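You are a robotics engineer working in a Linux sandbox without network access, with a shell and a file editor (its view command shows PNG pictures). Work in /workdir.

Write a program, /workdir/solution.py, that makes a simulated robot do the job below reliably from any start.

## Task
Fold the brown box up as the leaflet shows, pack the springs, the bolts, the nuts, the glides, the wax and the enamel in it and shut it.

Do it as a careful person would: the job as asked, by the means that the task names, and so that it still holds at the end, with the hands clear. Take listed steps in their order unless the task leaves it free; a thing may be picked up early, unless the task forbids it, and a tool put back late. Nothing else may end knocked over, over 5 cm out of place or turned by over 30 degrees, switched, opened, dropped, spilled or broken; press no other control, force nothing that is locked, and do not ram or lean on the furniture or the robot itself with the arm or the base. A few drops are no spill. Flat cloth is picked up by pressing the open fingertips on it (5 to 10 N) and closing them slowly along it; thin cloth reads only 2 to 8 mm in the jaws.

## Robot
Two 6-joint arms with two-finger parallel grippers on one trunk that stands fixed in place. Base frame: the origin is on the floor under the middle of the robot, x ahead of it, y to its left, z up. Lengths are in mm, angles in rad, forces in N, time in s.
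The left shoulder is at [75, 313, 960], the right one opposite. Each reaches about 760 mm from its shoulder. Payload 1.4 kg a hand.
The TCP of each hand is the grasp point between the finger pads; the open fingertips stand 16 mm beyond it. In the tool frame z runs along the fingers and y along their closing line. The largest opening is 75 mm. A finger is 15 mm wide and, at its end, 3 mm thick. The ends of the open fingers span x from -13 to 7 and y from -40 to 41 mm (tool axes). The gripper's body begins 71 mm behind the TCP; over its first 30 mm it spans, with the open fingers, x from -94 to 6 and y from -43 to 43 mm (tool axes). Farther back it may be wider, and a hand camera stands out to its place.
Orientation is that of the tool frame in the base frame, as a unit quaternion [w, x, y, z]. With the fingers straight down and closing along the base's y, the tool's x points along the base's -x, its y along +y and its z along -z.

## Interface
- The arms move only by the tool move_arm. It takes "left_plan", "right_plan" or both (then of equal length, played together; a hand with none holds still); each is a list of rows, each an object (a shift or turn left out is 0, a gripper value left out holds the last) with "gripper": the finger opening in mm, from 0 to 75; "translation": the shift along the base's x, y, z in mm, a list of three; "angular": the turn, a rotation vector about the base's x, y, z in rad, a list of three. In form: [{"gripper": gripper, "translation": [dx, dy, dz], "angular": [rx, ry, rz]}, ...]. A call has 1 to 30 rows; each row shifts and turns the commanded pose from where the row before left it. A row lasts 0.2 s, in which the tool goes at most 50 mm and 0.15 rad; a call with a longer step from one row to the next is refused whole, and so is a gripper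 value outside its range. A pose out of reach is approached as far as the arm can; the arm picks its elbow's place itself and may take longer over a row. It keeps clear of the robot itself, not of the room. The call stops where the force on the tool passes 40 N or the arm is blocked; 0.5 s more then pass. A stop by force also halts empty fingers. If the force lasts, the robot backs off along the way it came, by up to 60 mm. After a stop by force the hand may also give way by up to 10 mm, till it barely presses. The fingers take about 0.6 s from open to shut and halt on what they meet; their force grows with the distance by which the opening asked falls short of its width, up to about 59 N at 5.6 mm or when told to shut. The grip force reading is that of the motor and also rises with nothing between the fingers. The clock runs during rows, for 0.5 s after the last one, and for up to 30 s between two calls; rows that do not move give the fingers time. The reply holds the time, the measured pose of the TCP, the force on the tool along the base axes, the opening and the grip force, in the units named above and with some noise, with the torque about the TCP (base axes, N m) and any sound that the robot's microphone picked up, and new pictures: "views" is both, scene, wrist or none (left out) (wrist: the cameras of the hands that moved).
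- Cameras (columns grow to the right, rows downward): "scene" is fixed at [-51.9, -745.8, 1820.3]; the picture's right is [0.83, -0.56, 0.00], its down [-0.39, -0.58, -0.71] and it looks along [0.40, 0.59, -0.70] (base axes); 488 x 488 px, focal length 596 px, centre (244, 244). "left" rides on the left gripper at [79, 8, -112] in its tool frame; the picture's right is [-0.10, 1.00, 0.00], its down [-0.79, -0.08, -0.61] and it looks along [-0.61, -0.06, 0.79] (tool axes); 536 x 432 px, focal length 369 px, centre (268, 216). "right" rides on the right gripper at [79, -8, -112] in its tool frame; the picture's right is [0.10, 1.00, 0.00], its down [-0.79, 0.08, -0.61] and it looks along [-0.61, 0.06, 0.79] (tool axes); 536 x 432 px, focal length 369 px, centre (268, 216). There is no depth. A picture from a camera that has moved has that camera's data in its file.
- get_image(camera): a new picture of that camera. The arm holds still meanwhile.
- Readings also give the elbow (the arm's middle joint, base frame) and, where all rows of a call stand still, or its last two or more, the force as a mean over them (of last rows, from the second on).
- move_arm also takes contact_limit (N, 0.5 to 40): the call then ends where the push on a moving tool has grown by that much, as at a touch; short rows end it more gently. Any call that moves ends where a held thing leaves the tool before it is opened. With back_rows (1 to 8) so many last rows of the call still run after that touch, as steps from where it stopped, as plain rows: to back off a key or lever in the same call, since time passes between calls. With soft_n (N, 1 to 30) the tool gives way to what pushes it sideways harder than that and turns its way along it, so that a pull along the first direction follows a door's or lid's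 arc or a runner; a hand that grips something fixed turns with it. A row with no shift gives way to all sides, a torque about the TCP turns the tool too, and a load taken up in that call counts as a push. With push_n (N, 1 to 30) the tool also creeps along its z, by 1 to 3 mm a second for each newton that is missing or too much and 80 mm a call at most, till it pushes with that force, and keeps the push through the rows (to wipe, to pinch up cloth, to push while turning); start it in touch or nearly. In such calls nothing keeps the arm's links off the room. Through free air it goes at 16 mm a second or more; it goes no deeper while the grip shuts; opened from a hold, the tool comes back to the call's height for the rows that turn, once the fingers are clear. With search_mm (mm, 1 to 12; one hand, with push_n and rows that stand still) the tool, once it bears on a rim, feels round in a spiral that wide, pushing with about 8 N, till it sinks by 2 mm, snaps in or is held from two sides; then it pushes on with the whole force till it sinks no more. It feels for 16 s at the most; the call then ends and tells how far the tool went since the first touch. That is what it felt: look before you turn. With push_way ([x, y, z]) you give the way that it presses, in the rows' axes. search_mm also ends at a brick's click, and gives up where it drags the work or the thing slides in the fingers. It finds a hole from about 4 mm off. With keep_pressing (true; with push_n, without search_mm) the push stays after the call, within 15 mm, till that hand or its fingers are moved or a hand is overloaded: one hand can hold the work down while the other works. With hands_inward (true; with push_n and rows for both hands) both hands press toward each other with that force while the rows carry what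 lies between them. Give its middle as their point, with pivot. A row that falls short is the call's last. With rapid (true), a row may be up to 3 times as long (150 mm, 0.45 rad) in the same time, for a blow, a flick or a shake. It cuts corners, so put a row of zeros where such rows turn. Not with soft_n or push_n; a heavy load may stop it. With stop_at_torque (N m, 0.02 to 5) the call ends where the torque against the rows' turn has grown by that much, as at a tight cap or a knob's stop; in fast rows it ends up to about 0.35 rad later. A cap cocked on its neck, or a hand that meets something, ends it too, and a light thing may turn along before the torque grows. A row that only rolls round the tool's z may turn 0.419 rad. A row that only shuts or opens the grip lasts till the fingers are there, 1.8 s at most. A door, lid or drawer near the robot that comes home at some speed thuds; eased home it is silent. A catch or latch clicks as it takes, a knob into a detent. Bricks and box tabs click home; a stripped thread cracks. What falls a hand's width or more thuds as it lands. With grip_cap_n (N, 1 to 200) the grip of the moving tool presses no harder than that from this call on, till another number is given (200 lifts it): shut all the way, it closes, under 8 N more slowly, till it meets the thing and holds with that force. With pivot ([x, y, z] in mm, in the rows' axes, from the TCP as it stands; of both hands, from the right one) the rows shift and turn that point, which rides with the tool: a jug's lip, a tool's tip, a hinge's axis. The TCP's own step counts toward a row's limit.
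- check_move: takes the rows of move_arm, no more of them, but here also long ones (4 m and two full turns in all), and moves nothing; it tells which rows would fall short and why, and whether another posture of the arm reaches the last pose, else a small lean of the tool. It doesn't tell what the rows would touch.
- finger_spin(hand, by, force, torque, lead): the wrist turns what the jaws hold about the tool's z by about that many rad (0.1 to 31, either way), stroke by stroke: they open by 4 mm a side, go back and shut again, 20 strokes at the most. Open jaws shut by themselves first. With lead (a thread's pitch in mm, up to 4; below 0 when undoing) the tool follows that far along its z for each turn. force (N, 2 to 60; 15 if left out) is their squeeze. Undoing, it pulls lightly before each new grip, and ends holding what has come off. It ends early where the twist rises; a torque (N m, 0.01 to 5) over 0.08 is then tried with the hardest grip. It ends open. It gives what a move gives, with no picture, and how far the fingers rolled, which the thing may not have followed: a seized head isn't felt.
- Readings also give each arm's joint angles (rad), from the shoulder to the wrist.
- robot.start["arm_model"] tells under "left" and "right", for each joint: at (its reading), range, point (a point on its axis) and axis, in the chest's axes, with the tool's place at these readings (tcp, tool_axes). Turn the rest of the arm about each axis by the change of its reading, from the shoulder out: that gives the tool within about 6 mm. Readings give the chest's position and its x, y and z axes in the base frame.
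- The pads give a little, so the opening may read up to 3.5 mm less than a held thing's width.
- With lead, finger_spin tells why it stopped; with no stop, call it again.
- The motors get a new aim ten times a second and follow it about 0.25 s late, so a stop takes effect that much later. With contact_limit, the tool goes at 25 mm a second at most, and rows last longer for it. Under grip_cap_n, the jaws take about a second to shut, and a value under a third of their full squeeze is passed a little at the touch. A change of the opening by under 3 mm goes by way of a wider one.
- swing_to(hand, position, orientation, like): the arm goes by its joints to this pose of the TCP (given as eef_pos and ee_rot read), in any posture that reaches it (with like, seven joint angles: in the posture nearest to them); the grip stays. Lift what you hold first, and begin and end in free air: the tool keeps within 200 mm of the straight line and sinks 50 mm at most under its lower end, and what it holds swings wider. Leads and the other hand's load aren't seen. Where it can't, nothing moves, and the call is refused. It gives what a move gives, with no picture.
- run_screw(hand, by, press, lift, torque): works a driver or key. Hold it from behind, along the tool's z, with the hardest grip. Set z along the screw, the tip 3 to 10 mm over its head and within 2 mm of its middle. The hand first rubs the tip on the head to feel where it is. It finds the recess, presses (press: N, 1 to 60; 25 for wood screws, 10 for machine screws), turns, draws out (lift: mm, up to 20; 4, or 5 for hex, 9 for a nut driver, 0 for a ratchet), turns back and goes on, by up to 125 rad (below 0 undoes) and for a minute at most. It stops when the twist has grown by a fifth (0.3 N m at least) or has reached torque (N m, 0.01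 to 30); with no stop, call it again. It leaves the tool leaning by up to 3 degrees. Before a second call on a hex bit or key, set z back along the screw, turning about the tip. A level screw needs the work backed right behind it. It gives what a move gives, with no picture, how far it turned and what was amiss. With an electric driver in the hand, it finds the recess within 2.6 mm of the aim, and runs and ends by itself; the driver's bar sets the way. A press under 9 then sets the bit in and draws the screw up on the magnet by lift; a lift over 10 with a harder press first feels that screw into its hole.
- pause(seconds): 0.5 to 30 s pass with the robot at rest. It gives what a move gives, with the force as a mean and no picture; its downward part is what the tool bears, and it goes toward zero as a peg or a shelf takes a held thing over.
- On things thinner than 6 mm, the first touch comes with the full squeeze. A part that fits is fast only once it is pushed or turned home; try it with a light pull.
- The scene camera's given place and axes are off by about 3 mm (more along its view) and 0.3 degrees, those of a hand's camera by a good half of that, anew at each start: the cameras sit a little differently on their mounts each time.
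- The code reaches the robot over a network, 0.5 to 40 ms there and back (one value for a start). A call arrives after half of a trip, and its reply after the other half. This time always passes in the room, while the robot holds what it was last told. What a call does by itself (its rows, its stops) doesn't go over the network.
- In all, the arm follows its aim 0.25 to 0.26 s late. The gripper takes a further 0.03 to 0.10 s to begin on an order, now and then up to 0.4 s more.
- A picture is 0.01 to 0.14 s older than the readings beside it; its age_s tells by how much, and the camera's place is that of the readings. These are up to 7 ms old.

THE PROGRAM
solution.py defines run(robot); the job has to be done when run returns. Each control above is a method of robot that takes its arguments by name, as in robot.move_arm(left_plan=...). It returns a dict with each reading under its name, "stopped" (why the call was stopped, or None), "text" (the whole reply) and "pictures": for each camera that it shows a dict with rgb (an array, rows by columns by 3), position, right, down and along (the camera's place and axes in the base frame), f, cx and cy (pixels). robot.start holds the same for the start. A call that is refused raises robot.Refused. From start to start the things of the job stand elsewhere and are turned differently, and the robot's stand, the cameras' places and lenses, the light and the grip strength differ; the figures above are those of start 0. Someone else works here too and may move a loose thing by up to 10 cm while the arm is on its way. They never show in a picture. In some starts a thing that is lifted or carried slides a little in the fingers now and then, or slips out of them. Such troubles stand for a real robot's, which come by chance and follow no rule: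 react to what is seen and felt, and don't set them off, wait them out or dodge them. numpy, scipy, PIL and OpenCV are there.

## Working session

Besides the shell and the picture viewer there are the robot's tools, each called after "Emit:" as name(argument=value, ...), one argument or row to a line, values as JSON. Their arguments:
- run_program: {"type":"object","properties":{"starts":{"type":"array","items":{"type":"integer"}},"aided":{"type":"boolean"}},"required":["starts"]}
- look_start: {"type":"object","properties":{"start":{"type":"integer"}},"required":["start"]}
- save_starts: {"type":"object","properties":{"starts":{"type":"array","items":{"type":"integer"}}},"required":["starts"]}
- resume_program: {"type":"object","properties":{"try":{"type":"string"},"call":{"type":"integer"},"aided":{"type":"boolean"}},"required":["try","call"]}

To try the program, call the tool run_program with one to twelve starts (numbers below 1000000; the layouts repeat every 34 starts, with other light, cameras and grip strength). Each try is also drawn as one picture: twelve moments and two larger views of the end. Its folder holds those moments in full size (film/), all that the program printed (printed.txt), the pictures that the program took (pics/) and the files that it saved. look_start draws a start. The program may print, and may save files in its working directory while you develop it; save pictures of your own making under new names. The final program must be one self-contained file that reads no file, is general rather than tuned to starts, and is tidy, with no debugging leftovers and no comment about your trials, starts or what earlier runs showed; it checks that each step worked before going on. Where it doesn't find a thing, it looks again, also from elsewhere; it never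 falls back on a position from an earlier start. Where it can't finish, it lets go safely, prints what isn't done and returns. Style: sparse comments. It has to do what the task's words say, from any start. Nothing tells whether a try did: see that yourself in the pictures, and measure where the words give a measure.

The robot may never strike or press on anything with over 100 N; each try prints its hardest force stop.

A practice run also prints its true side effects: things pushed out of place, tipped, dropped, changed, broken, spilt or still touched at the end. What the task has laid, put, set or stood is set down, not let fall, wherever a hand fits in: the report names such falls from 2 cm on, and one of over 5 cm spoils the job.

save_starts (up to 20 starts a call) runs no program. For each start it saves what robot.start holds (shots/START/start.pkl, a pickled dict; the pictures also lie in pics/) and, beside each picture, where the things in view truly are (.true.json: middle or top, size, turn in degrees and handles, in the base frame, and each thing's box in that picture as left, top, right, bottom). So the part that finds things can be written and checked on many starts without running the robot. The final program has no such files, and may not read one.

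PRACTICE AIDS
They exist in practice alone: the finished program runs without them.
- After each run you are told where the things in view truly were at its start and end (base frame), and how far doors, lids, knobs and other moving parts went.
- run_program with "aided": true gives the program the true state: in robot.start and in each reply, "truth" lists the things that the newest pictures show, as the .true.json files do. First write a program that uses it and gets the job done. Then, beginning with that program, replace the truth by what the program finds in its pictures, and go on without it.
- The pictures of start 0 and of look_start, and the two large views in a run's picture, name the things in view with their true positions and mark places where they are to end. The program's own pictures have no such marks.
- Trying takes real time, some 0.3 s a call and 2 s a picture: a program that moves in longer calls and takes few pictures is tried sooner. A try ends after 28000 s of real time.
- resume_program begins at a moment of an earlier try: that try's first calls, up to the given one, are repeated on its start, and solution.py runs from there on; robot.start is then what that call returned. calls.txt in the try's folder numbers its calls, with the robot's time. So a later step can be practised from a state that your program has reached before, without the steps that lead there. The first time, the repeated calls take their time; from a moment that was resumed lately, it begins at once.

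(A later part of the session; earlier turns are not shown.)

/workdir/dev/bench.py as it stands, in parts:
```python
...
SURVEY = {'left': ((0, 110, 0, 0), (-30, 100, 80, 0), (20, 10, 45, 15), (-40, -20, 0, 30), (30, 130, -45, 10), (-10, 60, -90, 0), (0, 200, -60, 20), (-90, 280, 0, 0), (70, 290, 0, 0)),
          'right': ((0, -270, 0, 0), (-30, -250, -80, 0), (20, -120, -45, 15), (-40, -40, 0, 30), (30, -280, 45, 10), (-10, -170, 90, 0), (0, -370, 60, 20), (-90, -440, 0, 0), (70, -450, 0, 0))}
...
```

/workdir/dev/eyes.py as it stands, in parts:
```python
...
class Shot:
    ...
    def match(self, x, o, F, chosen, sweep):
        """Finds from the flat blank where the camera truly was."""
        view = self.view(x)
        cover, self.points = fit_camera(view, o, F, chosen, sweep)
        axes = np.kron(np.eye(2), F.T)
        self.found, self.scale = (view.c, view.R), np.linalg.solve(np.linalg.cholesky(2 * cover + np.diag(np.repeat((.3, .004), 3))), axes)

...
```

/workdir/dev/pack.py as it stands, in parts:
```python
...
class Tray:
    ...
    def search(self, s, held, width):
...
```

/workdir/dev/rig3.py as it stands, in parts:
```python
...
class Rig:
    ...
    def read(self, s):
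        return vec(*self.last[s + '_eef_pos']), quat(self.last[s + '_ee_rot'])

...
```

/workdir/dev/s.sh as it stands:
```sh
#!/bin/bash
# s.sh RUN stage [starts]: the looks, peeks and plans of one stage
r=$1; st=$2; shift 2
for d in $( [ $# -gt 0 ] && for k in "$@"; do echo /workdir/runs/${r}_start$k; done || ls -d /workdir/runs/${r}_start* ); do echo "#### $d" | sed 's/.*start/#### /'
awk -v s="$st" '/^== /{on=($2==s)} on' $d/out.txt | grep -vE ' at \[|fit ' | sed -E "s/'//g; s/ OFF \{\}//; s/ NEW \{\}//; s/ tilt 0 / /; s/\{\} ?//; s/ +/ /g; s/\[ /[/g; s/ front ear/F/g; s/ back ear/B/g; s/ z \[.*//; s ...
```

```bash
cd /workdir/dev; W=210 ./s.sh 061 fill 29 | head -40; grep -n -A22 -m1 'nudge springs' ../runs/061_start29/out.txt | cut -c1-170
```

```text
#### 29
== fill 363 1091 cpu 72 15:15:37
203:  nudge springs (np.float64(-12.772072203356572), np.float64(12.160513788401317), np.float64(24.93258599175789)) [-83.6 427.6  -8. ] [-20.4 350.    3. ] [  0.   0. -5
204-371 lower 24 free 1.1 l at [-85.7 425.9  14.9] err [-2.1 -1.6 -1.1] [-0.2  0.2  0.1] push [ 0.2 -0.2  1.4]
205-372 lower 18 free 1.1 l at [-85.4 427.1   9. ] err [-1.8 -0.5 -1. ] [-0.2  0.2  0.2] push [ 0.4 -0.1  1.5]
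206-373 lower 12 free 1.1 l at [-83.3 428.8   2.7] err [ 0.3  1.2 -1.3] [-0.  -0.   0.2] push [ 0.3 -0.1  1.6]
207-374 lower 6 free 1.1 l at [-82.9 429.   -2.5] err [ 0.7  1.4 -0.5] [ 0.1 -0.1  0.2] push [ 0.2 -0.1  0.6]
208-375 lower 0 free 1.1 l at [-84.8 427.2  -8.8] err [-1.2 -0.4 -0.8] [-0.1  0.1  0.2] push [ 0.2 -0.1  1.2]
209-376 drag l at [-67.  412.4  -7. ] err [0.8 4.2 1. ] [ 1.   0.2 -0.2] push [ 0.2 -0.5 -0.9]
210-377 drag l at [-57.9 411.5  -5. ] err [-5.9 22.7  3. ] [ 5.8  1.9 -0.6] push [ 2.3 -5.5 -0. ]
211-   fit springs 0 1 [423.5 526.9 747.2] tilt 1 misfit 0.22
212-379 spot springs true [-36. 372.  -3.] err [ 1.8 -0.3 -0.8] yaw 1 tilt 1/0
213-  nudge springs (np.float64(-6.135897878523188), 15, np.float64(21.13589787852319)) [-41.2 426.3  -8. ] [-27.8 327.2   3. ] [  0.   0. -57.] [-1.   0.2  0. ]
214-384 lower 24 free -0.6 l at [-42.6 425.1  15. ] err [-1.5 -1.2 -1. ] [-0.  -0.2 -0. ] push [-0.2 -0.3  1.3]
215-385 lower 18 free -0.6 l at [-45.  424.1   7.2] err [-3.8 -2.2 -2.8] [-0.2  0.1 -0.1] push [ 0.2 -0.6  3.5]
216-386 lower 12 free -0.6 l at [-43.4 424.6   1.7] err [-2.2 -1.7 -2.3] [-0.1  0.  -0. ] push [ 0.  -0.5  2.5]
217-387 lower 6 free -0.6 l at [-42.5 425.7  -2.6] err [-1.3 -0.6 -0.6] [ 0.1 -0.1 -0. ] push [-0.1 -0.3  0.9]
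218-388 lower 0 free -0.6 l at [-41.8 426.2  -8.4] err [-0.6 -0.1 -0.4] [ 0.2 -0.2 -0. ] push [-0.1 -0.3  0.6]
219-389 drag l at [-39.1 415.3  -7.7] err [-1.2 13.8  0.3] [ 3.2  0.8 -0.3] push [ 1.2 -3.1  1.1]
220-390 drag l at [-38.9 412.3   4.9] err [-4.3 35.6  8. ] [ 8.6  1.4 -0.6] push [ 2.2 -7.7 -2.2]
221-   fit springs 0 1 [426.8 527.8 747. ] tilt 2 misfit 0.26
222-392 spot springs true [-33. 372.  -3.] err [ 2.   0.6 -1. ] yaw 2 tilt 2/0
223-  nudge springs (np.float64(-6.4533824028557945), 15, np.float64(21.453382402855794)) [-38.  427.6  -8. ] [-24.8 328.5   3. ] [  0.   0. -57.] [-1.   0.2  0. ]
224-395 lower 24 free 2.1 l at [-37.8 427.8  15.5] err [ 0.2  0.2 -0.5] [-0.3  0.1 -0.2] push [0.2 0.1 0.6]
225-396 lower 18 free 2.1 l at [-38.  429.   10.4] err [0.  1.4 0.4] [-0.1 -0.1 -0. ] push [0.1 0.  0.2]
```

View /workdir/runs/061_start29/film.png

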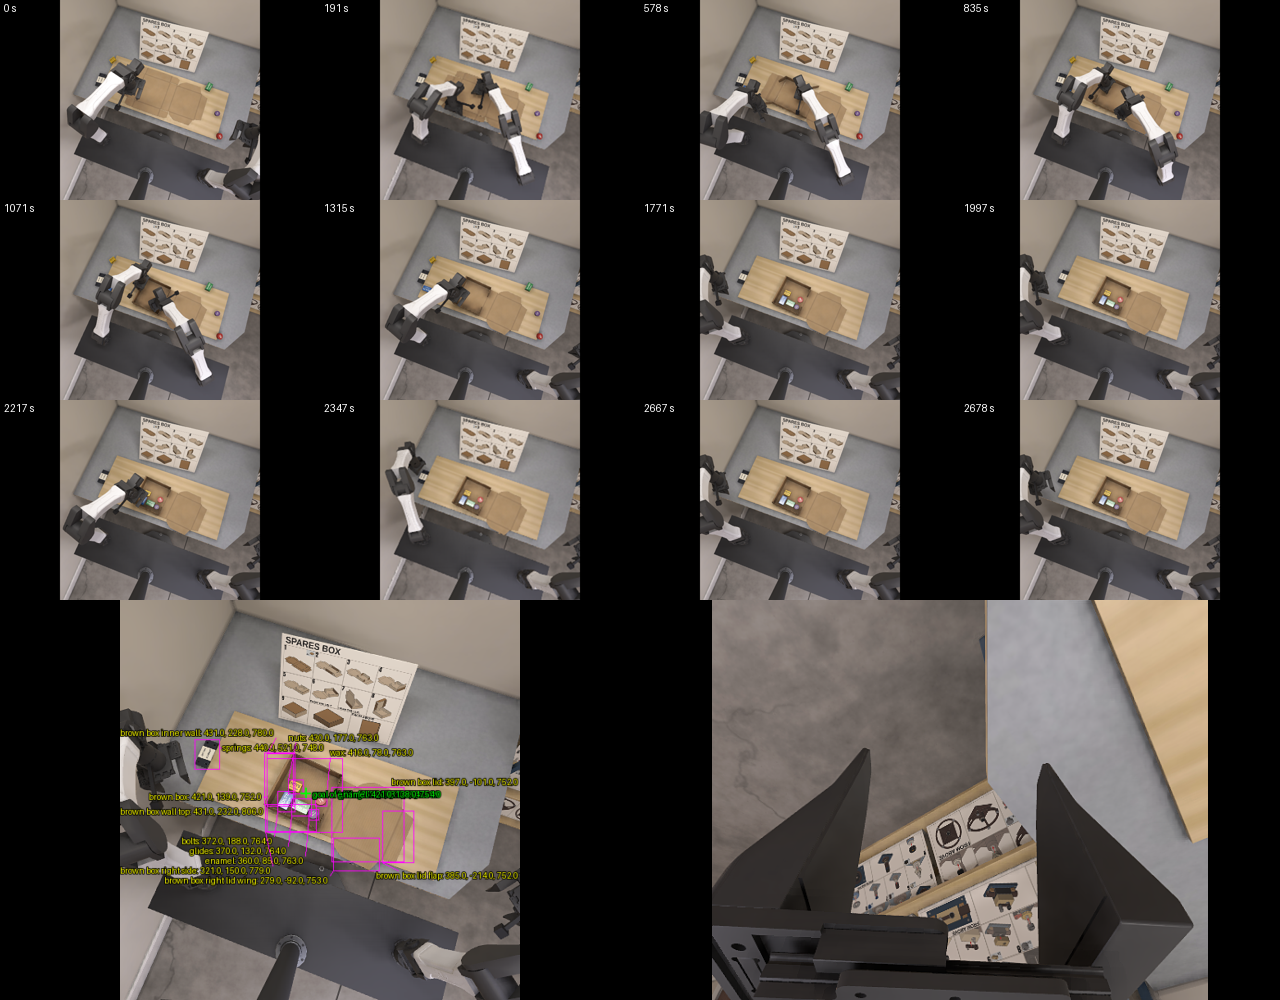

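```bash
cd /workdir/runs; for d in 061_start*; do echo "# $d $(grep '^== ' $d/out.txt | awk 'NF>4{printf "%s:%s ",$2,$3}') $(grep '^== end' $d/out.txt | cut -d' ' -f5-)"; grep -E '^[a-z ]+: |STOP|make room|refused|!!|nudge|lost|REACH' $d/out.txt | grep -v 'held thing' | cut -c1-110 | uniq -c | head -8; done
```

```text
# 061_start20 survey:0 sides:23 ears:126 front:222 fill:343 wings:507 lid:662 end:713  cpu 87 15:36:28
      1   STOP stopped in row 22 (left hand): the force on the tool passed its limit at 42 N (the re []
      1 front: a hand was stopped
# 061_start24 survey:0 sides:23 ears:156 front:232 fill:311 wings:480 lid:639 end:691  cpu 94 15:33:14
      1   make room 2.9 2.4 [-20   0   0]
      1   nudge springs (np.float64(3.5405788710594877), np.float64(14.87985628989789), np.float64(11.339277418838403)
# 061_start26 survey:0 sides:23 ears:126 front:209 fill:296 wings:456 lid:601 end:653  cpu 81 15:33:32
# 061_start27 survey:0 sides:23 ears:169 front:277 fill:352 wings:524 lid:678 end:729  cpu 102 15:38:24
      1   make room 2.9 5.5 [-20   0   0]
      1   make room 1.4 4.1 [-40   0   0]
# 061_start28 survey:0 sides:23 ears:128 front:267 fill:350 wings:520 lid:674 end:728  cpu 90 15:37:38
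      1   nudge springs (np.float64(-1.6132834763402677), 15, np.float64(16.613283476340268)) [235.1 292.5  -6.2] [157
# 061_start29 survey:0 sides:23 ears:149 front:291 fill:363 end:1119  cpu 179 15:45:06
      1   make room -1.7 0.3 [40  0  0]
      1   nudge springs (np.float64(-12.772072203356572), np.float64(12.160513788401317), np.float64(24.93258599175789
      1   nudge springs (np.float64(-6.135897878523188), 15, np.float64(21.13589787852319)) [-41.2 426.3  -8. ] [-27.8
      1   nudge springs (np.float64(-6.4533824028557945), 15, np.float64(21.453382402855794)) [-38.  427.6  -8. ] [-24
      1   nudge springs (np.float64(-6.563560710380198), 15, np.float64(21.563560710380198)) [-36.5 427.6  -8. ] [-23.
      1   nudge springs (np.float64(-6.823438264741981), 15, np.float64(21.82343826474198)) [-33.5 428.2  -8. ] [-20.8
      1   nudge springs (np.float64(-6.937540643163221), 15, np.float64(21.93754064316322)) [-31.8 428.1  -8. ] [-19.4
      1   nudge springs (np.float64(-7.438556957966865), np.float64(14.59379705972132), np.float64(22.032354017688185)
# 061_start30 survey:0 sides:23 ears:187 front:357 fill:446 wings:606 lid:768 end:822  cpu 104 15:40:35
      1 far front ear: the arms would meet
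      1   make room 2.6 2.0 [-20   0   0]
# 061_start33 survey:0 sides:23 ears:126 front:206 fill:277 wings:453 lid:600 end:651  cpu 85 15:31:53
      1   make room 3.0 3.1 [-20   0   0]
# 061_start59 survey:0 sides:67 ears:172 front:317 fill:388 wings:555 lid:699 end:755  cpu 94 15:38:52
      1   make room 2.4 3.9 [-40   0   0]
      1 springs: the springs cannot be reached
      1   REACH right [   0.  -359.6   80. ] [-24.   72.4  36.6  99.9  46.5 -37.6] -0.21
      1   STOP  [('right hand out of reach, approached as far as the arm can', 'row 12 (row 12: joint 4 at its end (1 
      1   REACH right [  30.  -372.2   44.8] [-24.   77.1  40.4  91.5  46.5 -37.6] -0.06
      1   STOP  [('right hand out of reach, approached as far as the arm can', 'row 5 (row 5: joint 4 at its end (1 is
# 061_start65 survey:0 sides:23 ears:249 front:398 fill:472 wings:669 lid:829 end:881  cpu 132 15:46:42
      1   make room -31.6 0.5 [20  0  0]
      1   make room -0.9 2.4 [-20   0   0]
      1   make room -1.9 -30.2 [-20   0   0]
# 061_start85 survey:0 sides:23 ears:150 front:310 fill:389 wings:572 lid:726 end:777  cpu 139 15:39:23
      1   make room -0.6 2.6 [20  0  0]
      1   make room -2.4 4.8 [-40   0   0]
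      1   make room 0.6 5.8 [ 40 -40   0]
# 061_start86 survey:0 sides:25 ears:144 front:276 fill:345 wings:551 lid:696 end:747  cpu 102 15:38:46
      1   make room -30.0 4.2 [-20   0   0]
      1   REACH right [ 144.2 -117.    99.9] [25.1 74.7 25.7 53.  80.6 92.8] -0.02
      1   nudge springs (np.float64(-12.597157136217415), np.float64(12.98433935254026), np.float64(25.581496488757676
      1   nudge springs (np.float64(-6.418039300024205), np.float64(10.600966715283533), np.float64(17.01900601530774)
      1   nudge springs (np.float64(7.131145909507493), 15, np.float64(7.868854090492507)) [201.3 246.7   4.2] [102.7 
```

```bash
cd /workdir/runs; awk '/^== springs/{n++} n==1' 061_start86/out.txt | awk '/^== bolts/{exit}1' | grep -vE 'lower|fit ' | sed -E 's/np.float64//g; s/([0-9]\.[0-9])[0-9]{3,}/\1/g; s/ +/ /g' | cut -c1-150; echo ---- 59; awk '/^== springs/{n++} n==1' 061_start59/out.txt | awk '/^== bolts/{exit}1' | grep -vE 'lower' | sed -E 's/ +/ /g' | cut -c1-150;  awk '/^== springs/{n++} n==2' 061_start59/out.txt | awk '/^== bolts/{exit}1' | grep -vE 'lower' | sed -E 's/ +/ /g' | cut -c1-150; echo; awk '/^== sides/{exit}1' 061_start59/out.txt | grep -v ' cal' | sed -E 's/ +/ /g'| cut -c1-120 | uniq -f1 -c | head -30; echo; grep -B4 -A6 'REACH' 061_start59/out.txt | sed -E 's/ +/ /g'| cut -c1-220
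```

```text
== springs 345
347 spot springs true [155.1 316.8 8. ] err [-5.3 1.3 -2.4] yaw 2 tilt 2/0
 nudge springs ((-12.5), (12.9), (25.5)) [250.2 396. -3.7] [225.2 299.2 7.3] [ 38.1 10.6 -41. ] [-0.7 0.6 -0.4]
355 drag l at [244.9 373.8 -4.2] err [ 0.9 2. -0.5] [ 0.5 -0.3 0.3] push [-1.7 -1.4 2.1]
356 drag l at [236.4 346.6 4.8] err [-1.3 -1. -2.4] [-0.1 0.2 0.1] push [-0.8 -0.4 1.1]
357 drag l at [233. 325.2 8.2] err [1.5 1.7 1. ] [ 0.5 -0.8 0.3] push [-1.4 -1. 1. ]
358 drag l at [226.7 301.8 9.2] err [1.5 2.6 1.9] [ 0.5 -0.9 0.3] push [-1.7 -1. 0.9]
360 spot springs true [139.7 248.3 8. ] err [-1. 0.9 -1. ] yaw 0 tilt 2/0
 nudge springs ((-6.4), (10.6), (17.0)) [287.4 256. -5.8] [188.7 240. 5.2] [ 34.6 5.6 -44.9] [-0.1 1. 0.1]
368 drag l at [260.6 250.9 1.7] err [-2.2 -1.1 -3.5] [-0.2 0.5 -0.3] push [-1.2 -0.3 1.7]
369 drag l at [239.9 247.6 5.9] err [ 1.8 -0.4 0.8] [-0.1 -0.6 -0.2] push [-1.3 -0.4 0.9]
370 drag l at [219.7 243.9 9.9] err [ 6.3 -0.1 4.7] [ 0.1 -1.4 0.2] push [-0.6 -0.2 -0.2]
371 drag l at [194.2 240.6 10. ] err [5.4 0.6 4.9] [ 0.1 -1.5 0.1] push [-1.1 -0.3 -0.1]
374 spot springs true [ 78.4 240.4 8. ] err [-1.1 3.5 -1.2] yaw 0 tilt 1/0
 nudge springs ((7.1), 15, (7.8)) [201.3 246.7 4.2] [102.7 229.9 4.2] [ 19.2 3.3 -53.6] [-0.1 1. 0. ]
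382 drag l at [177.5 242.4 3.4] err [ 0.9 -0.1 -0.8] [-0. -0.5 -0.3] push [-1.3 -0.5 1.6]
383 drag l at [154.3 238.7 5.7] err [2.3 0.4 1.5] [ 0.1 -0.9 0.2] push [-0.9 -0.2 0.1]
384 drag l at [131.8 235.3 7.1] err [4.5 1.2 2.9] [ 0.5 -1.4 0.2] push [-0.7 -0.2 -0.8]
385 drag l at [107.1 230.5 6.9] err [4.4 0.6 2.7] [ 0.6 -1.3 0.2] push [-0.5 -0.1 -1.4]
388 spot springs true [ -5.1 227.3 8. ] err [-0.1 2.7 -1.2] yaw -0 tilt 2/0
 choose springs left cost 1.0+1.0 room 15 z [ 0. 0. -57.] x [ 0.1 -1. 0. ] 75 49.0
391 spot springs true [ -5.1 227.3 8. ] err [-0.3 2.2 -1.6] yaw 0 tilt 2/0
 choose springs left cost 1.5+1.0 room 15 z [ 0. 0. -57.] x [ 0.1 -1. 0. ] 75 49.0
393 spot springs true [ -5.1 227.3 8. ] err [-0.1 1.8 -1.9] yaw 1 tilt 1/0
 choose springs left cost 1.7+1.0 room 15 z [ 0. 0. -57.] x [ 0.1 -1. 0. ] 75 49.0
 grip springs 48.4 49.0
402 look 87 0.89 moved [-82. 3.] err [1.3 1.7] 0.5 tilt 0 {} OFF {} NEW {'far': 90.3, 'top': 88.6, 'inner': 90.6}
409 put springs true [-35.1 26.2 13. ] err [ 2.9 1. -2.3] yaw 0 tilt 0/0
413 spot springs None [461.0, 177.0, 762.0]
414 spot springs true [-35. 28.2 11. ] err [-0.7 -0.2 8.4] yaw 0 tilt 10/0
---- 59
== springs 388
 fit springs 2 1 [637.2 265.5 756.4] tilt 9 misfit 0.35
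390 spot springs true [187. 261. 6.] err [-1.7 0.1 -0.6] yaw -1 tilt 9/9
 choose springs left cost 14.0+7.3 room 12 z [ 28.5 24.2 -43. ] x [-0.6 -0.5 -0.7] 75 49.0
393 spot springs None [647.0, 263.0, 757.0]
 fit springs 3 1 [636.4 265. 756.8] tilt 9 misfit 0.29
394 spot springs true [187. 261. 6.] err [-2.4 -0.4 -0.2] yaw -1 tilt 9/9
 choose springs left cost 13.6+7.3 room 12 z [ 28.6 24.1 -43. ] x [-0.6 -0.5 -0.7] 75 49.0
397 spot springs None [647.0, 263.0, 757.0]
 choose springs left cost 13.6+7.3 room 12 z [ 28.6 24.1 -43. ] x [-0.6 -0.5 -0.7] 75 49.0
 grip springs 49.4 49.0
406 look 183 0.84 moved [-22. 1.] err [ 0.3 -0.1] 0.1 tilt 0 {} OFF {'inner': '92/87.9'} NEW {'top': 91.3, 'inner': 87.9}
413 put springs true [24. 19. 24.] err [ 1. 5. -11.9] yaw -0 tilt 0/14
 fit springs 0 1 [ 697.7 -197.8 748.1] tilt 1 misfit 0.67
417 spot springs true [23. 20. 11.] err [ 220.7 -222.4 -13.9] yaw -74 tilt 1/0
springs: the springs cannot be reached
 seek [-21.7 0.9 0. ] 1.3490640251504276
423 look 217 0.89 moved [-22. 1.] err [0.8 0.7] 0.1 tilt 0 {} OFF {'inner': '92/87.9'} NEW {}
== springs 550
551 spot springs None [487.0, 26.0, 762.0]
552 spot springs None [487.0, 26.0, 762.0]
 fit springs 0 1 [480. 27.2 761.5] tilt 4 misfit 0.09
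554 spot springs true [27. 24. 11.] err [-0. -0.4 -0.5] yaw -0 tilt 4/0
 fit springs 1 1 [479.7 28.6 758.1] tilt 6 misfit 0.55
555 spot springs true [27. 24. 11.] err [-0.3 1. -3.9] yaw -0 tilt 6/0

      1 == survey 0 0 cpu 1 14:51:57
      1  board [452.1 4.5 751. ] 0.3 blank [454. 3.2 751. ] 0.2 2.3
      1  blank [453. 3.7 751. ] 0.3 140.0
      1  board [452. 4.9 751. ] 0.3 blank [454. 3.2 751. ] 0.2 2.3
      1  blank [453.1 3.5 751. ] 0.3 171.0
      1  fit springs 0 2 [634.5 265.8 756.6] tilt 9 misfit 0.45
      1  fit bolts 0 2 [380.1 366.4 757. ] tilt 15 misfit 0.13
      1  fit nuts 0 3 [443.1 254.6 759.3] tilt 1 misfit 0.16
      1  fit glides 0 1 [ 351.2 -537.9 755.6] tilt 11 misfit 0.12
      1 23 survey springs true [185. 261. 6.] err [-2.4 0.4 -0.4] yaw -0 tilt 9/9
      1 23 survey bolts true [-71. 365. 6.] err [-0.3 -1.7 -0. ] yaw -1 tilt 15/14
      1 23 survey nuts true [ -9. 251. 9.] err [ 0.2 0.1 -0.7] yaw 1 tilt 1/0
      1 23 survey glides true [-106. -541. 5.] err [ 1.5 0.1 -0.4] yaw -1 tilt 11/11
     14 24 spot wax None [425.0, -555.0, 749.0]
      1  fit wax 0 1 [ 421.9 -556.3 749.5] tilt 0 misfit 0.07
      1 47 spot wax true [ -35. -557. -2.] err [ 1.1 -2.7 0.5] yaw 0 tilt 0/0
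      1 47 survey wax true [ -35. -557. -2.] err [ 1.1 -2.7 0.5] yaw 0 tilt 0/0
     11 49 spot enamel None [277.0, -388.0, 755.0]
      1  fit enamel 0 1 [ 273.1 -386.4 755.9] tilt 25 misfit 0.08
      1 67 spot enamel true [-183. -390. 4.] err [1.1 0.9 0.9] yaw -0 tilt 25/25
      1 67 survey enamel true [-183. -390. 4.] err [1.1 0.9 0.9] yaw -0 tilt 25/25

714 up l at [ 10.2 -57.4 25.2] err [ 2.2 -1.6 0.9] [-0.7 -0.4 -0.1] push [ -0.2 0.3 -14.6]
721 look 192 0.87 moved [-20. -5.] err [ 1. -0.3] -0.5 tilt 0 {'back': '24/23.7 s22'} OFF {} NEW {}
 plan beside (np.float64(14.588395687207711), np.float64(14.588395687207711), 0.0)
724 backed l at [-1.6 91.7 55.6] err [-1.6 -3.3 -1. ] [-0.5 0.3 -0.3] push [ 0.5 -2.2 -17.5]
 REACH right [ 0. -359.6 80. ] [-24. 72.4 36.6 99.9 46.5 -37.6] -0.21
 STOP [('right hand out of reach, approached as far as the arm can', 'row 12 (row 12: joint 4 at its end (1 is at the shoulder); short by 27.0 mm and 0.052 rad)')]
 REACH right [ 30. -372.2 44.8] [-24. 77.1 40.4 91.5 46.5 -37.6] -0.06
 STOP [('right hand out of reach, approached as far as the arm can', 'row 5 (row 5: joint 4 at its end (1 is at the shoulder); short by 9.0 mm and 0.017 rad)')]
731 50 r at [ 29.7 -246.5 181.3] err [-2.3 2.7 0.3] [ 0.7 0.5 -0.1] push [-0.1 -0.7 1. ]
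731 50 l at [-2.3 93.9 55.5] err [-2.3 -1.1 -1.1] [-0.5 0.4 -0. ] push [0.4 0.7 2.3]
732 110 r at [ 4.5 -71. 117.7] err [-1.5 5.6 3.9] [1.7 1. 0. ] push [ 0.5 0.7 -1.3]
732 110 l at [-2.9 93.9 55.3] err [-2.9 -1.1 -1.3] [-0.5 0.5 -0. ] push [0.3 0.9 2.4]
733 135 r at [ 3.3 -48.8 101. ] err [-2.7 4.4 0.8] [1. 0.2 0.3] push [ 0.3 -0.8 -1.2]
```

```bash
cd /workdir/dev; sed -n 1,189p items.py | grep -v '^$' | sed -n 1,200p | cut -c1-200
```

```text
ITEMS = {'springs': (100, 49, 16), 'bolts': (60, 36, 20), 'nuts': (42, 32, 19), 'glides': (56, 36, 20), 'wax': (40, 40, 19), 'enamel': (34, 34, 19)}
# bearing, least strength and spread of each colour in the plane of log(R/G) and log(G/B)
HUES = {'bolts': (228, .18, .5), 'nuts': (84, .5, .17), 'glides': (138, .17, .55), 'wax': (6, .28, .35), 'enamel': (306, .15, .55)}
COMPASS = np.array([level(a)[:2] for a in range(0, 360, 15)])
def is_round(name):
    return ITEMS[name][0] == ITEMS[name][1]
def item_skin(name):
    half = vec(*ITEMS[name]) / 2
    if is_round(name):
        return np.array([(*xy * k, z) for xy in COMPASS for k, z in ((1, 1), (1, -1), (.5, -1))]) * half
    return grid(np.linspace(-1, 1, 9), np.linspace(-1, 1, 5), (-1, 1)) * half
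ITEM_SKIN = {name: item_skin(name) for name in ITEMS}
class Item:
    """An item with its middle c and axes R."""
    def __init__(self, name, c, R, sightings=()):
        self.name, self.c, self.R, self.half, self.sightings = name, c, R, vec(*ITEMS[name]) / 2, list(sightings)
    def skin(self):
        return ITEM_SKIN[self.name] @ self.R.T + self.c
    def into(self, o, F):
        return Item(self.name, F.T @ (self.c - o), F.T @ self.R, self.sightings)
    def out_of(self, o, F):
        return Item(self.name, F @ self.c + o, F @ self.R, self.sightings)
    def tilt(self):
        return np.degrees(np.arccos(min(1, abs(self.R[2, 2]))))
    def toppled(self):
        """The item once it has tipped from its lowest edge onto a face."""
        skin, k = self.skin(), 2 if self.tilt() < 60 else abs(self.R[2]).argmax()
        up = self.R[:, k] * np.sign(self.R[2, k])
        Q = turn(np.cross(up, UP) * np.arccos(min(up[2], 1)) / max(np.hypot(*up[:2]), 1e-6) * (k == 2 or not is_round(self.name)))
        foot = skin[skin[:, 2].argmin()]
        return Item(self.name, Q @ (self.c - foot) + foot, Q @ self.R)
    def gaps(self, points):
        P = abs((points - self.c) @ self.R)
        if is_round(self.name):
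            P[:, 0], P[:, 1] = np.hypot(P[:, 0], P[:, 1]), 0
        P -= self.half
        return np.linalg.norm(np.maximum(P, 0), axis=1) + np.minimum(P.max(1), 0)
def ground(P, board):
    """The height of the table, the board or the flat card under points of the base frame, with some room at the edges."""
    o, F = board
    xy = ((P - o) @ F)[:, :2]
    outside = np.maximum(BOARD_OUTLINE.min(0) - xy, xy - BOARD_OUTLINE.max(0)).max(1)
    return BOARD_TOP - np.clip(outside * 3 - 6, 0, 11) + 3 * (abs(xy - (0, -140)) < (152, 250)).all(1)
def coloured_blobs(view, name):
    """Picture outlines of the item's colour; those that may belong together are joined."""
    bearing, least, spread = HUES[name]
    along, across = [view.tint @ level(bearing + k)[:2].astype(np.float32) for k in (0, 90)]
    mask = cv2.morphologyEx(((along > least) & (abs(across) < along * spread)).astype(np.uint8), cv2.MORPH_CLOSE, np.ones((3, 3)))
    contours = cv2.findContours(cv2.morphologyEx(mask, cv2.MORPH_OPEN, np.ones((3, 3))), cv2.RETR_EXTERNAL, cv2.CHAIN_APPROX_NONE)[0]
    blobs = [(view.on_level(c[:, 0], BOARD_TOP + 8), c[:, 0]) for c in contours]
    blobs = [(P.mean(0), uv) for P, uv in blobs if 10 < np.ptp(P, axis=0).max() < ITEMS[name][0] * 1.5 + 25]
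    return [np.concatenate([uv for p, uv in blobs if np.linalg.norm(p - place) < ITEMS[name][0] * .7]) for place, _ in blobs]
def banded_blobs(view):
    """Picture outlines of two dark ends with a light label between them, as the springs show."""
    P = grid(np.arange(-800, 800, 3.), np.arange(60, 900, 3.), (BOARD_TOP + 10,))[:, [1, 0, 2]].reshape(280, -1, 3)
    uv = view.project(P)[0]
    light, _, yellow, _ = cv2.blur(view.sample(uv), (3, 3)).transpose(2, 0, 1)
    uv = uv.astype(np.float32)
    unseen = cv2.remap(view.arms, uv[..., 0], uv[..., 1], cv2.INTER_NEAREST, borderValue=1).astype(np.float32)
    lit, dark = np.pad(light - 9 * unseen - np.maximum(yellow - .3, 0), 24), np.pad(light + 9 * unseen, 24, constant_values=9)
    scores = []
    for yaw in range(0, 180, 10):
        def at(plane, xs, ys):
            return [plane[24 + i:, 24 + j:][:len(P), :P.shape[1]] for i, j, _ in np.rint(grid(xs, ys, (0,)) @ rz(np.radians(yaw)).T / 3).astype(int)]
        ends = np.max(at(dark, (-38, 38), (-13, 13)), 0)
        around = np.mean(np.minimum(at(dark, (-38, 38), (-40, 40)) + at(dark, (-64, 64), (0,)), ends + .6), 0)
        scores.append(np.minimum(np.min(at(lit, (-15, 15), (-13, 13)), 0) - ends, (around - ends) * 2) + np.mean(at(lit, (-19, 19), (-17, 17)), 0) / 9 - np.mean(at(dark, (-31, 31, -44, 44), (-18, 18))
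    k, i, j = np.unravel_index(np.argmax(scores), np.shape(scores))
    if scores[k][i, j] < .5:
        return []
    R, mask = rz(np.radians(10 * k)), np.zeros_like(view.arms)
    for end in (-1, 1):
        core, room = [view.project(grid(vec(*xs) * end, ys, zs) @ R.T + P[i, j])[0] for xs, ys, zs in (((34, 38, 42), (-12, -4, 4, 12), (0,)), ((24, 58), (-32, 32), (-14, 2)))]
        shade = np.median(view.sample(core[None])[0, :, 0])
        mask |= cv2.fillConvexPoly(np.zeros_like(mask), cv2.convexHull(room.astype(np.int32)), 1) & (view.planes[..., 0] < shade + .19)
    uv = cv2.findNonZero(cv2.morphologyEx(mask & ~view.arms, cv2.MORPH_OPEN, np.ones((3, 3))))
    return [] if uv is None else [cv2.convexHull(uv)[:, 0]]
def outlines(view, name, board, z):
    """Where a picture shows something like the item: (place, picture outline, how far its area is off)."""
    length, width, height = ITEMS[name]
    found = []
    for uv in coloured_blobs(view, name) if name in HUES else banded_blobs(view):
        moments = cv2.moments(cv2.convexHull(view.on_level(uv, z)[:, :2].astype(np.float32)))
        place = vec(moments['m10'], moments['m01'], z * moments['m00']) / max(moments['m00'], 1)
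        slant = np.linalg.norm((view.c - place)[:2]) / (view.c - place)[2]
        share = moments['m00'] / (length * width * (.79 if is_round(name) else 1) + slant * height * (length + width) / 2)
        x, y, _ = (place - board[0]) @ board[1]
        if .5 < share < 1.5 and -340 < x < 340 and -760 < y < 560 and view.arms[uv[:, 1], uv[:, 0]].mean() < .4:
            found.append((place, uv, abs(share - 1)))
    return found
def at_rest(name, p, R0, floor):
    """An item at p (x, y, turn) in the board's frame, on a level floor or, with None, leaning on the board's rim; and how far that is from possible."""
    R = rz(p[2] / 40) @ R0
    skin = ITEM_SKIN[name] @ R.T
    beyond = np.r_[BOARD_OUTLINE.min(0) - p[:2], p[:2] - BOARD_OUTLINE.max(0)]
    out, d = COMPASS[(12, 18, 0, 6)[beyond.argmax()]], beyond.max()
    extent, c = (skin[:, :2] @ out).max(), vec(*p[:2], (floor or 0) - skin[:, 2].min())
    if floor is not None:
        return c, R, max(0, extent - d - 2 if floor < 0 else d - 1)
    Q, rim = turn(vec(-out[1], out[0], 0) * np.arcsin(11 / max(d + extent, 14))), vec(*p[:2] - out * d, 0)
    return Q @ (c - rim) + rim, Q @ R, max(0, -d - 5, d - extent)
def fit_item(name, sightings, board, box, height):
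    """The resting pose whose silhouettes match (view, outline) pairs best, and the mismatch. The last pair counts most for the place."""
    o, F = board
    bounds = []
    for view, uv in sightings:
        reach = uv @ COMPASS.T
        rim = uv[reach.argmax(0)]
        clear = view.inside(rim) & (view.sample((rim + 2 * COMPASS)[None])[0, :, 3] < (.5 if name in HUES else 2))
        clear &= cv2.dilate(view.arms, np.ones((7, 7)))[rim[:, 1], rim[:, 0]] == 0
        scale = np.linalg.norm(view.c - view.on_level(rim, BOARD_TOP).mean(0)) / view.f
        weight = clear / (.7 + .6 / scale)
        pan = COMPASS * weight[:, None] * (.5 if view is sightings[-1][0] else 2) / scale
        bounds.append((view, reach.max(0) + (.3 if name in HUES else .8), weight, np.linalg.inv(np.linalg.cholesky(np.eye(len(pan)) + pan @ pan.T))))
    (x, y), (a, b), yaw = cv2.minAreaRect(((view.on_level(uv, BOARD_TOP + height + 8) - o) @ F)[:, :2].astype(np.float32))
    on_card = (abs((x, y) - ((box - o) @ F)[:2] - (0, -122)) < (112, 226)).all()
    floors, doubt = ((max(height, 3),), (200, 6, 5, 5)) if on_card else ((0, None, -11), (200, 1, 1.5, 1.5))
    def pose(p, R0, floor):
        c, R, wrong = at_rest(name, p[:3] + (x, y, 0), R0, floor)
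        return Item(name, c + UP * p[3], turn((*p[4:] / 40, 0)) @ R, sightings).out_of(o, F), wrong
    def misses(p, R0, floor):
        item, wrong = pose(p, R0, floor)
        skin, k = item.skin(), abs(item.R[2]).argmax()
        upper = (skin - item.c) @ item.R[:, k] * item.R[2, k] > -1
        out = [p[2:] / doubt, [wrong / 1.5]]
        for view, seen, weight, whiten in bounds:
            reach = view.project(skin)[0] @ COMPASS.T - seen
            # a shaded flank may be missing from the outline
            least = np.clip(0, reach[upper].max(0), reach.max(0))
            miss = whiten @ ((least + 1.5 * np.tanh((reach.max(0) - least) / 3)) * weight)
            out.append(np.sign(miss) * np.sqrt(2 * np.log1p(miss ** 2 / 2)))
        return np.concatenate(out)
    headings = [rz(np.radians(yaw + 90 * (a < b) + k)) for k in (0, 60, 120)]
    starts = [(0, R0) for R0 in headings[:1 if is_round(name) else 3]] + [(2 if is_round(name) else 6, R0 @ rx(np.pi / 2)) for R0 in headings[:3 if is_round(name) else 1]]
    fits = [(least_squares(misses, np.zeros(6), args=(R0, floor), max_nfev=12, x_scale=3, ftol=1e-2), price, R0, floor)
            for price, R0 in starts for floor in floors if at_rest(name, vec(x, y, 0), R0, floor)[2] < 20 and not (price and floor is None)]
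    fit, _, R0, floor = min(fits, key=lambda f: f[0].cost + f[1])
    return pose(fit.x, R0, floor)[0], fit.cost / max(sum((b[2] > 0).sum() for b in bounds) - 6, .1)
def find_item(name, views, board, box, known=None):
    """The item that most of the views agree on, or None. What was seen of it before helps, unless it has been moved."""
    height = known.skin()[:, 2].min() - BOARD_TOP if known else 0
    height *= 0 < height < 30
    seen = [(place, view, uv, off) for view in views for place, uv, off in outlines(view, name, board, BOARD_TOP + height + 8)]
    groups = [{id(view): (off, view, uv) for p, view, uv, off in sorted(seen, key=lambda a: -a[3]) if np.linalg.norm(p - place) < 25} for place, *_ in seen]
    tried = []
    for group in sorted(groups, key=lambda g: -sum(1 - off for off, _, _ in g.values())):
        sightings = [(view, uv) for _, view, uv in sorted(group.values(), key=lambda a: a[0])[3::-1]]
        if len(tried) < 4 and not any(uv is other for other in tried for _, uv in sightings):
            view, uv = sightings[-1]
            there = known and np.linalg.norm((view.on_level(uv, known.c[2]).mean(0) - known.c)) < 15
            for earlier in (known.sightings[-3:], []) if there else ([],):
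                item, misfit = fit_item(name, earlier + sightings, board, box, height)
                print('   fit', name, len(earlier), len(group), item.c, f'tilt {item.tilt():.0f} misfit {misfit:.2f}')  #D
                if misfit < .7:
                    return item
            tried.append(uv)
```

```bash
cd /workdir/dev; cat > t54.py <<'EOF'
import glob,re,sys
for f in sorted(glob.glob(f'../runs/{sys.argv[1]}_start*/out.txt')):
    L=open(f).read().splitlines();out=[]
    for i,l in enumerate(L):
        if l.startswith('== ') and 'cpu' in l: out.append('\n  '+l.split()[1].upper())
        m=re.match(r'  plan (.*?) (left|right) room (\S+)(?: score (\S+))?',l)
        if l.startswith('  plan seat'): m=re.match(r'  plan seat (\w+)()()()',l)
        if l.startswith('  plan slide') or l.startswith('  seek'): out.append('SL' if 'plan' in l else 'sk')
        elif m:
            name=m[1] if m[1]!='roll' else 'front';res=''
            for k in L[i+1:i+200]:
                if k.startswith('  plan') or k.startswith('=='): break
                r=re.search(r"look .*? tilt \d+ \{[^}]*'%s': '(\S+) s\S+'"%name,k)
                if r: res=r[1]
                if k.startswith(name+':'): res+='!'+k.split(':')[1][:20]
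                if ' pressed ' in k: out.append('PT')
            out.append(('seat:' if 'seat' in l else '')+m[1].replace(' front ear','F').replace(' back ear','B')+(m[2][:1].upper() and '.'+m[2][0])+'='+re.sub(r'\.\d','',res))
    print(f[8:19],' '.join(out).replace('\n  SURVEY ','').replace('\n  FILL','|').replace('\n  LID','').replace('\n  END','').replace('\n  FRONT',' FRONT').replace('\n  WINGS',' WINGS'))
EOF
python3 t54.py 061
```

```text
061_start20 
  SIDES near.l=16/13 far.l=15/15 near.l=92/92 far.l=92/92 
  EARS farF.l=91/90 nearB.r=85/88 nearF.l=90/89 farB.r=88/88 seat:far=92/91 seat:near=92/91  FRONT front.l=12/10 PT roll.l=52/52 roll.l= |  WINGS far wing.r=11/13 near wing.r=13/15 flap.r=19/15 far wing.r=92/95 near wing.r=93/94 flap.r=83/79  
061_start24 
  SIDES near.l=14/13 far.l=16/15 near.l=96/97 far.l=93/94 
  EARS farF.l=91/90 nearB.r=87/86 nearF.l=89/88 farB.r=88/88  FRONT front.l=13/9 roll.l= |  WINGS far wing.r=18/15 near wing.r=14/14 flap.r=2/15 far wing.r=92/95 near wing.r=96/92 flap.r=77/77  
061_start26 
  SIDES near.l=14/14 far.l=18/15 near.l=91/91 far.l=91/92 
  EARS farF.l=90/90 nearB.r=90/89 nearF.l=89/90 farB.r=88/87 seat:near=92/91  FRONT front.l=11/9 PT roll.l= |  WINGS far wing.r=17/14 near wing.r=12/15 flap.r=-0/14 far wing.r=95/95 near wing.r=93/94 flap.r=86/78  
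061_start27 
  SIDES far.l=18/14 near.l=10/17 far.l=95/93 near.l=92/92 
  EARS farF.l=55/54 nearB.r=88/88 nearF.l=91/89 farB.r=90/89 seat:near=92/91 farF.l=89/89 seat:far=90/91  FRONT front.l=11/9 roll.l= | SL sk  WINGS far wing.r=10/14 near wing.r=7/15 flap.r=14/13 far wing.r=95/96 near wing.r=90/89 flap.r=84/80  
061_start28 
  SIDES far.l=12/13 near.l=17/14 far.l=90/89 near.l=89/89 
  EARS SL sk farF.l=96/94 nearB.r=87/87 nearF.l=91/91 farB.r=89/89 seat:far=84/85 seat:near=90/89 farF.l=93/89 seat:far=89/90  FRONT front.l=12/10 PT roll.l= |  WINGS far wing.r=13/14 near wing.l=22/17 flap.r=14/15 far wing.r=90/95 near wing.l=96/96 flap.r=77/75  
061_start29 
  SIDES SL sk near.l=20/16 far.l=12/14 near.l=91/92 far.l=88/94 
  EARS farF.l=54/54 nearB.r=5/3 nearF.l=87/89 farB.r=86/88 seat:near=69/94 farF.l=91/90 nearB.r=0/9 seat:near=93/91 nearB.r=91/90  FRONT front.l=12/9 roll.l= | sk sk sk sk sk sk sk sk 
061_start30 
  SIDES SL sk far.l=13/19 near.l=18/17 far.l=89/88 near.l=90/90 
  EARS farF.l=-17/-16 nearB.r=89/88 nearF.l=87/89 farB.r=87/87 seat:far=88/88 seat:near=81/91 farF.l=91/90 farB.r=91/90 seat:far=89/89 seat:near=81/91 seat:near=81/91 seat:near=81/91  FRONT front.l=11/10 roll.l= |  WINGS far wing.r=15/16 near wing.r=9/17 flap.r=18/15 far wing.r=94/94 near wing.r=93/93 flap.r=79/79  
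061_start33 
  SIDES near.l=16/14 far.l=15/15 near.l=91/91 far.l=94/94 
  EARS farF.l=91/90 nearB.r=86/87 nearF.l=88/87 farB.r=88/88 seat:far=92/91  FRONT front.l=13/9 roll.l= |  WINGS far wing.r=17/15 near wing.r=15/15 flap.r=16/15 far wing.r=95/95 near wing.r=92/91 flap.r=84/81  
061_start59 
  SIDES far.l=19/15 near.l=16/14 far.l=90/89 near.l=89/89 
  EARS farF.l=2/3 SL sk nearB.r=85/88 nearF.l=88/87 farB.r=87/87 seat:far=90/89 seat:near=91/90 farF.l=89/88 seat:far=90/90  FRONT front.l=11/9 roll.l= | sk  WINGS far wing.r=11/15 near wing.r=12/15 flap.r=12/16 far wing.r=95/93 near wing.r=91/92 flap.r=81/81  
061_start65 
  SIDES SL sk near.l=13/12 far.l=13/11 near.l=94/94 far.l=72/73 far.l=72/73 far.l=93/95 
  EARS farF.l=54/54 sk nearB.r=0/3 nearF.l=90/90 sk farB.r=86/88 seat:far=92/91 farF.l=92/92 nearB.r=89/89  FRONT front.l=12/9 roll.l= | SL sk SL sk  WINGS far wing.r=17/15 near wing.l=13/11 flap.r=15/14 far wing.r=95/95 near wing.l=96/96 flap.r=80/80  
061_start85 
  SIDES SL sk near.l=17/14 far.l=18/19 near.l=88/85 far.l=91/91 
  EARS farF.l=90/90 sk nearB.r=1/0 nearF.l=87/86 sk farB.r=92/90 seat:near=87/85 sk nearB.r=89/91 seat:near=86/86  FRONT front.l=12/9 roll.l= | SL sk  WINGS far wing.r=19/19 near wing.r=17/14 flap.r=18/14 far wing.r=90/94 near wing.l=93/93 flap.r=81/76  
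061_start86 
  SIDES SL sk far.l=16/14 near.l=17/17 far.l=96/92 near.l=91/90 
  EARS farF.l=63/63 nearB.r=87/86 nearF.l=89/89 sk farB.r=88/88 seat:near=90/91 SL sk farF.l=92/88  FRONT front.l=13/10 roll.l= |  WINGS far wing.r=13/15 near wing.r=20/16 flap.r=16/13 far wing.r=96/95 near wing.r=96/88 flap.r=75/74  
```

```bash
cd /workdir/dev; cat > t55.py <<'EOF'
import glob,re,sys
rows=[]
for f in sorted(glob.glob('../runs/06[01]_start*/out.txt')):
    L=open(f).read().splitlines()
    for i,l in enumerate(L):
        m=re.match(r'  plan (\w+ \w+ ear) (\w+) room (\S+).* z (\[.*?\]) x (\[.*?\]) contact \[(.*?)\]',l)
        if m:
            res=None;over='';eased=''
            for k in L[i+1:i+30]:
                if k.startswith('  plan'): break
                r=re.search(r"tilt \d+ \{[^}]*'%s': '\S+/(\S+) s\S+'"%m[1],k)
                if r: res=float(r[1])
                if ' over ' in k: over=k.split('err')[1].split(']')[0]+'] '+k.split('push')[1]
                r=re.search(r"peek (near|far) \{'(near|far)': ([\d.]+)",k)
                if r: eased=r[3]
            rows.append((m[1],re.sub(r'\.\d?| +',' ',m[4]),m[5],m[6],f[8:19],res,over,eased))
from collections import defaultdict
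G=defaultdict(list)
for r in rows: G[r[0],re.sub(' +',' ',r[1]).replace('-0','0'),re.sub(' +',' ',r[2]).replace('-0. ','0. ').replace('-0.]','0.]')].append(r)
for k,v in sorted(G.items()):
    print(*k,'c',v[0][3],[r[5] and round(r[5]) for r in v])
    for r in v:
        if r[5] is not None and r[5]<77 and r[6]: print('       ',r[4],r[5],re.sub(' +',' ',r[6]),'eased',r[7])
EOF
python3 t55.py | cut -c1-170
```

```text
far back ear [ 14 0 -55 ] [0. 1. 0.] c 48.7 40.7 15.6 [89]
far back ear [ 14 0 -55 ] [0.5 0.9 0.1] c 44.2 48.9 16.2 [-35]
far back ear [ 20 20 -49 ] [-0.5 0.8 0.1] c 47.4 32.8 15.7 [89, 87, 91, 90, 89, 88, 88, 90, 94, 88, 88, 88, 90, 89, 89, 87, 90, 88, 88, 89, 90, 88]
far back ear [ 28 0 -49 ] [-0.4 -0.9 -0.3] c 46.7 54.3 46.2 [-11]
far back ear [ 28 0 -49 ] [-0.8 0.5 -0.4] c 45.4 52.4 20.  [89]
far back ear [ 28 0 -49 ] [0. 1. 0.] c 49.1 36.2 12.1 [90, -11]
far front ear [ 0 -14 -55 ] [ 0.5 -0.8 0.2] c 36.7 30.8 13.2 [90]
far front ear [ 0 -14 -55 ] [0. -1. 0.3] c 48.8 32.5 15.2 [88]
far front ear [ 0 0 -57 ] [0. -1. 0.] c 47.8 26.8 46.3 [94, 94, 94]
far front ear [ 10 -10 -55 ] [0. -1. 0.2] c 49.1 28.8 13.3 [91, 87, 89, 91, 89, 91, 90, 91, 90, 91]
far front ear [ 14 0 -55 ] [0. -1. 0.] c 49.3 30.2 13.3 [55, 90, 94, 55, 90, 91, 55, 92, 63]
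        060_start52 54.8  [ 3.4 30.8 -0.2] [ 2.1 -9. -5.5] eased 82.6
        061_start29 54.8  [ 9.6 17.5 2.5] [ 1.6 -6.3 -4.2] eased 83.1
        061_start65 54.8  [21.3 15.6 6.5] [ 4.5 -7.5 -11.4] eased 83.2
        061_start86 63.4  [32.6 12.4 11. ] [-3.4 -3.9 0.4] eased 81.8
far front ear [ 20 -20 -49 ] [-0.5 -0.8 0.1] c 46.6 29.7 13.2 [88, 89, 90, -16, 89, 89]
far front ear [ 28 0 -49 ] [0. -1. 0.] c 48.8 29.7 12.9 [55, 89, 4]
        061_start27 54.8  [19.7 18.3 11. ] [ 2.7 -6.7 -5.5] eased 82.5
        061_start59 3.7  [37.9 55.6 22.2] [ 1. -14.2 -11.5] eased 81.3
near back ear [ 0 0 -57 ] [ 0.5 -0.9 0. ] c 43.1 65.2 52.7 [97]
near back ear [ 0 14 -55 ] [ 0.5 -0.8 -0.2] c 44.8 47.3 44.9 [54]
        060_start32 54.4  [ -9.4 -34.3 16.4] [ 0.9 12.4 -22.4] eased 81.0
near back ear [ 0 14 -55 ] [-0.5 0.8 0.2] c 42.7 32.9 14.8 [88, 88, 89, 86, 88, 87, 88, 90, 88, 88, 87, 88]
near back ear [ 0 14 -55 ] [-0.9 0.5 0.1] c 43.1 26.5 10.8 [87, 87]
near back ear [ 0 14 -55 ] [0. -1. -0.3] c 51.9 55.6 38.1 [3, 1]
        061_start29 3.2  [-27.7 -59.9 3.8] [ 2.5 12.4 -12.4] eased 
        061_start85 0.7  [-33.6 -34.1 0.6] [ 4.7 7.9 -6.3] eased 82.1
near back ear [ 0 28 -49 ] [-0.5 -0.7 -0.4] c 51.  46.5 18.  [2]
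        060_start32 1.7  [-33.5 -40.6 -1.1] [ 2.9 12.7 -12.5] eased 83.0
near back ear [ 0 28 -49 ] [0. -0.9 -0.5] c 51.8 51.3 44.8 [92]
near back ear [-10 10 -55 ] [-0.5 0.8 0.2] c 40.  24.9  9.9 [88, 87, 86, 87, 92]
near back ear [-10 10 -55 ] [-0.8 0.5 0.2] c 41.6 32.  14.9 [90]
near back ear [-14 0 -55 ] [-0.5 -0.9 0.1] c 51.6 42.2 33.1 [-37, 91]
near back ear [-14 0 -55 ] [-0.5 0.9 0.1] c 40.6 42.4 12.7 [91]
near back ear [-14 0 -55 ] [-0.8 -0.5 0.2] c 49.6 39.7 15.8 [88]
near back ear [-14 0 -55 ] [-0.8 0.5 0.2] c 41.8 45.8 12.4 [-37, -37, -15, -15]
near back ear [-14 0 -55 ] [-1. 0. 0.3] c 47.5 46.9 11.5 [-37, -37, -15, -15]
near back ear [-20 20 -49 ] [ 0.8 -0.4 -0.5] c 46.9 59.2 26.3 [10]
        061_start29 9.7  [-22.9 -53.6 8.1] [ -1.5 17.4 -16.7] eased 
near back ear [-20 20 -49 ] [-0.1 -0.9 -0.4] c 52.1 48.9 29.8 [-37, -15, 3]
        061_start65 3.2  [-33.7 -50.7 12.6] [ 1. 12.1 -11.3] eased 82.5
near back ear [-28 0 -49 ] [-0.4 0.9 0.2] c 42.6 41.5 12.6 [-37]
near front ear [ 0 -14 -55 ] [-0.5 -0.8 0.2] c 41.9 36.9 18.1 [88, 90, 90, 90, 90, 90, 90]
near front ear [ 0 0 -57 ] [-0.5 -0.9 0. ] c 41.3 51.2 17.  [91, 90, 90, 91]
near front ear [-10 -10 -55 ] [-0.5 -0.8 0.2] c 40.8 33.2 16.3 [90, 87, 88, 89, 90, 91, 89, 88, 87, 86, 90]
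near front ear [-14 0 -55 ] [0. -1. 0.] c 49.3 43.6 18.1 [89]
near front ear [-20 -20 -49 ] [-0.1 0.9 -0.4] c 52.4 52.3 34.2 [2]
        060_start31 2.3  [-45.8 44.7 22.2] [ -1.1 -14.6 -14.2] eased 
near front ear [-28 0 -49 ] [0. -1. 0.] c 49.1 47.1 18.8 [93]
```

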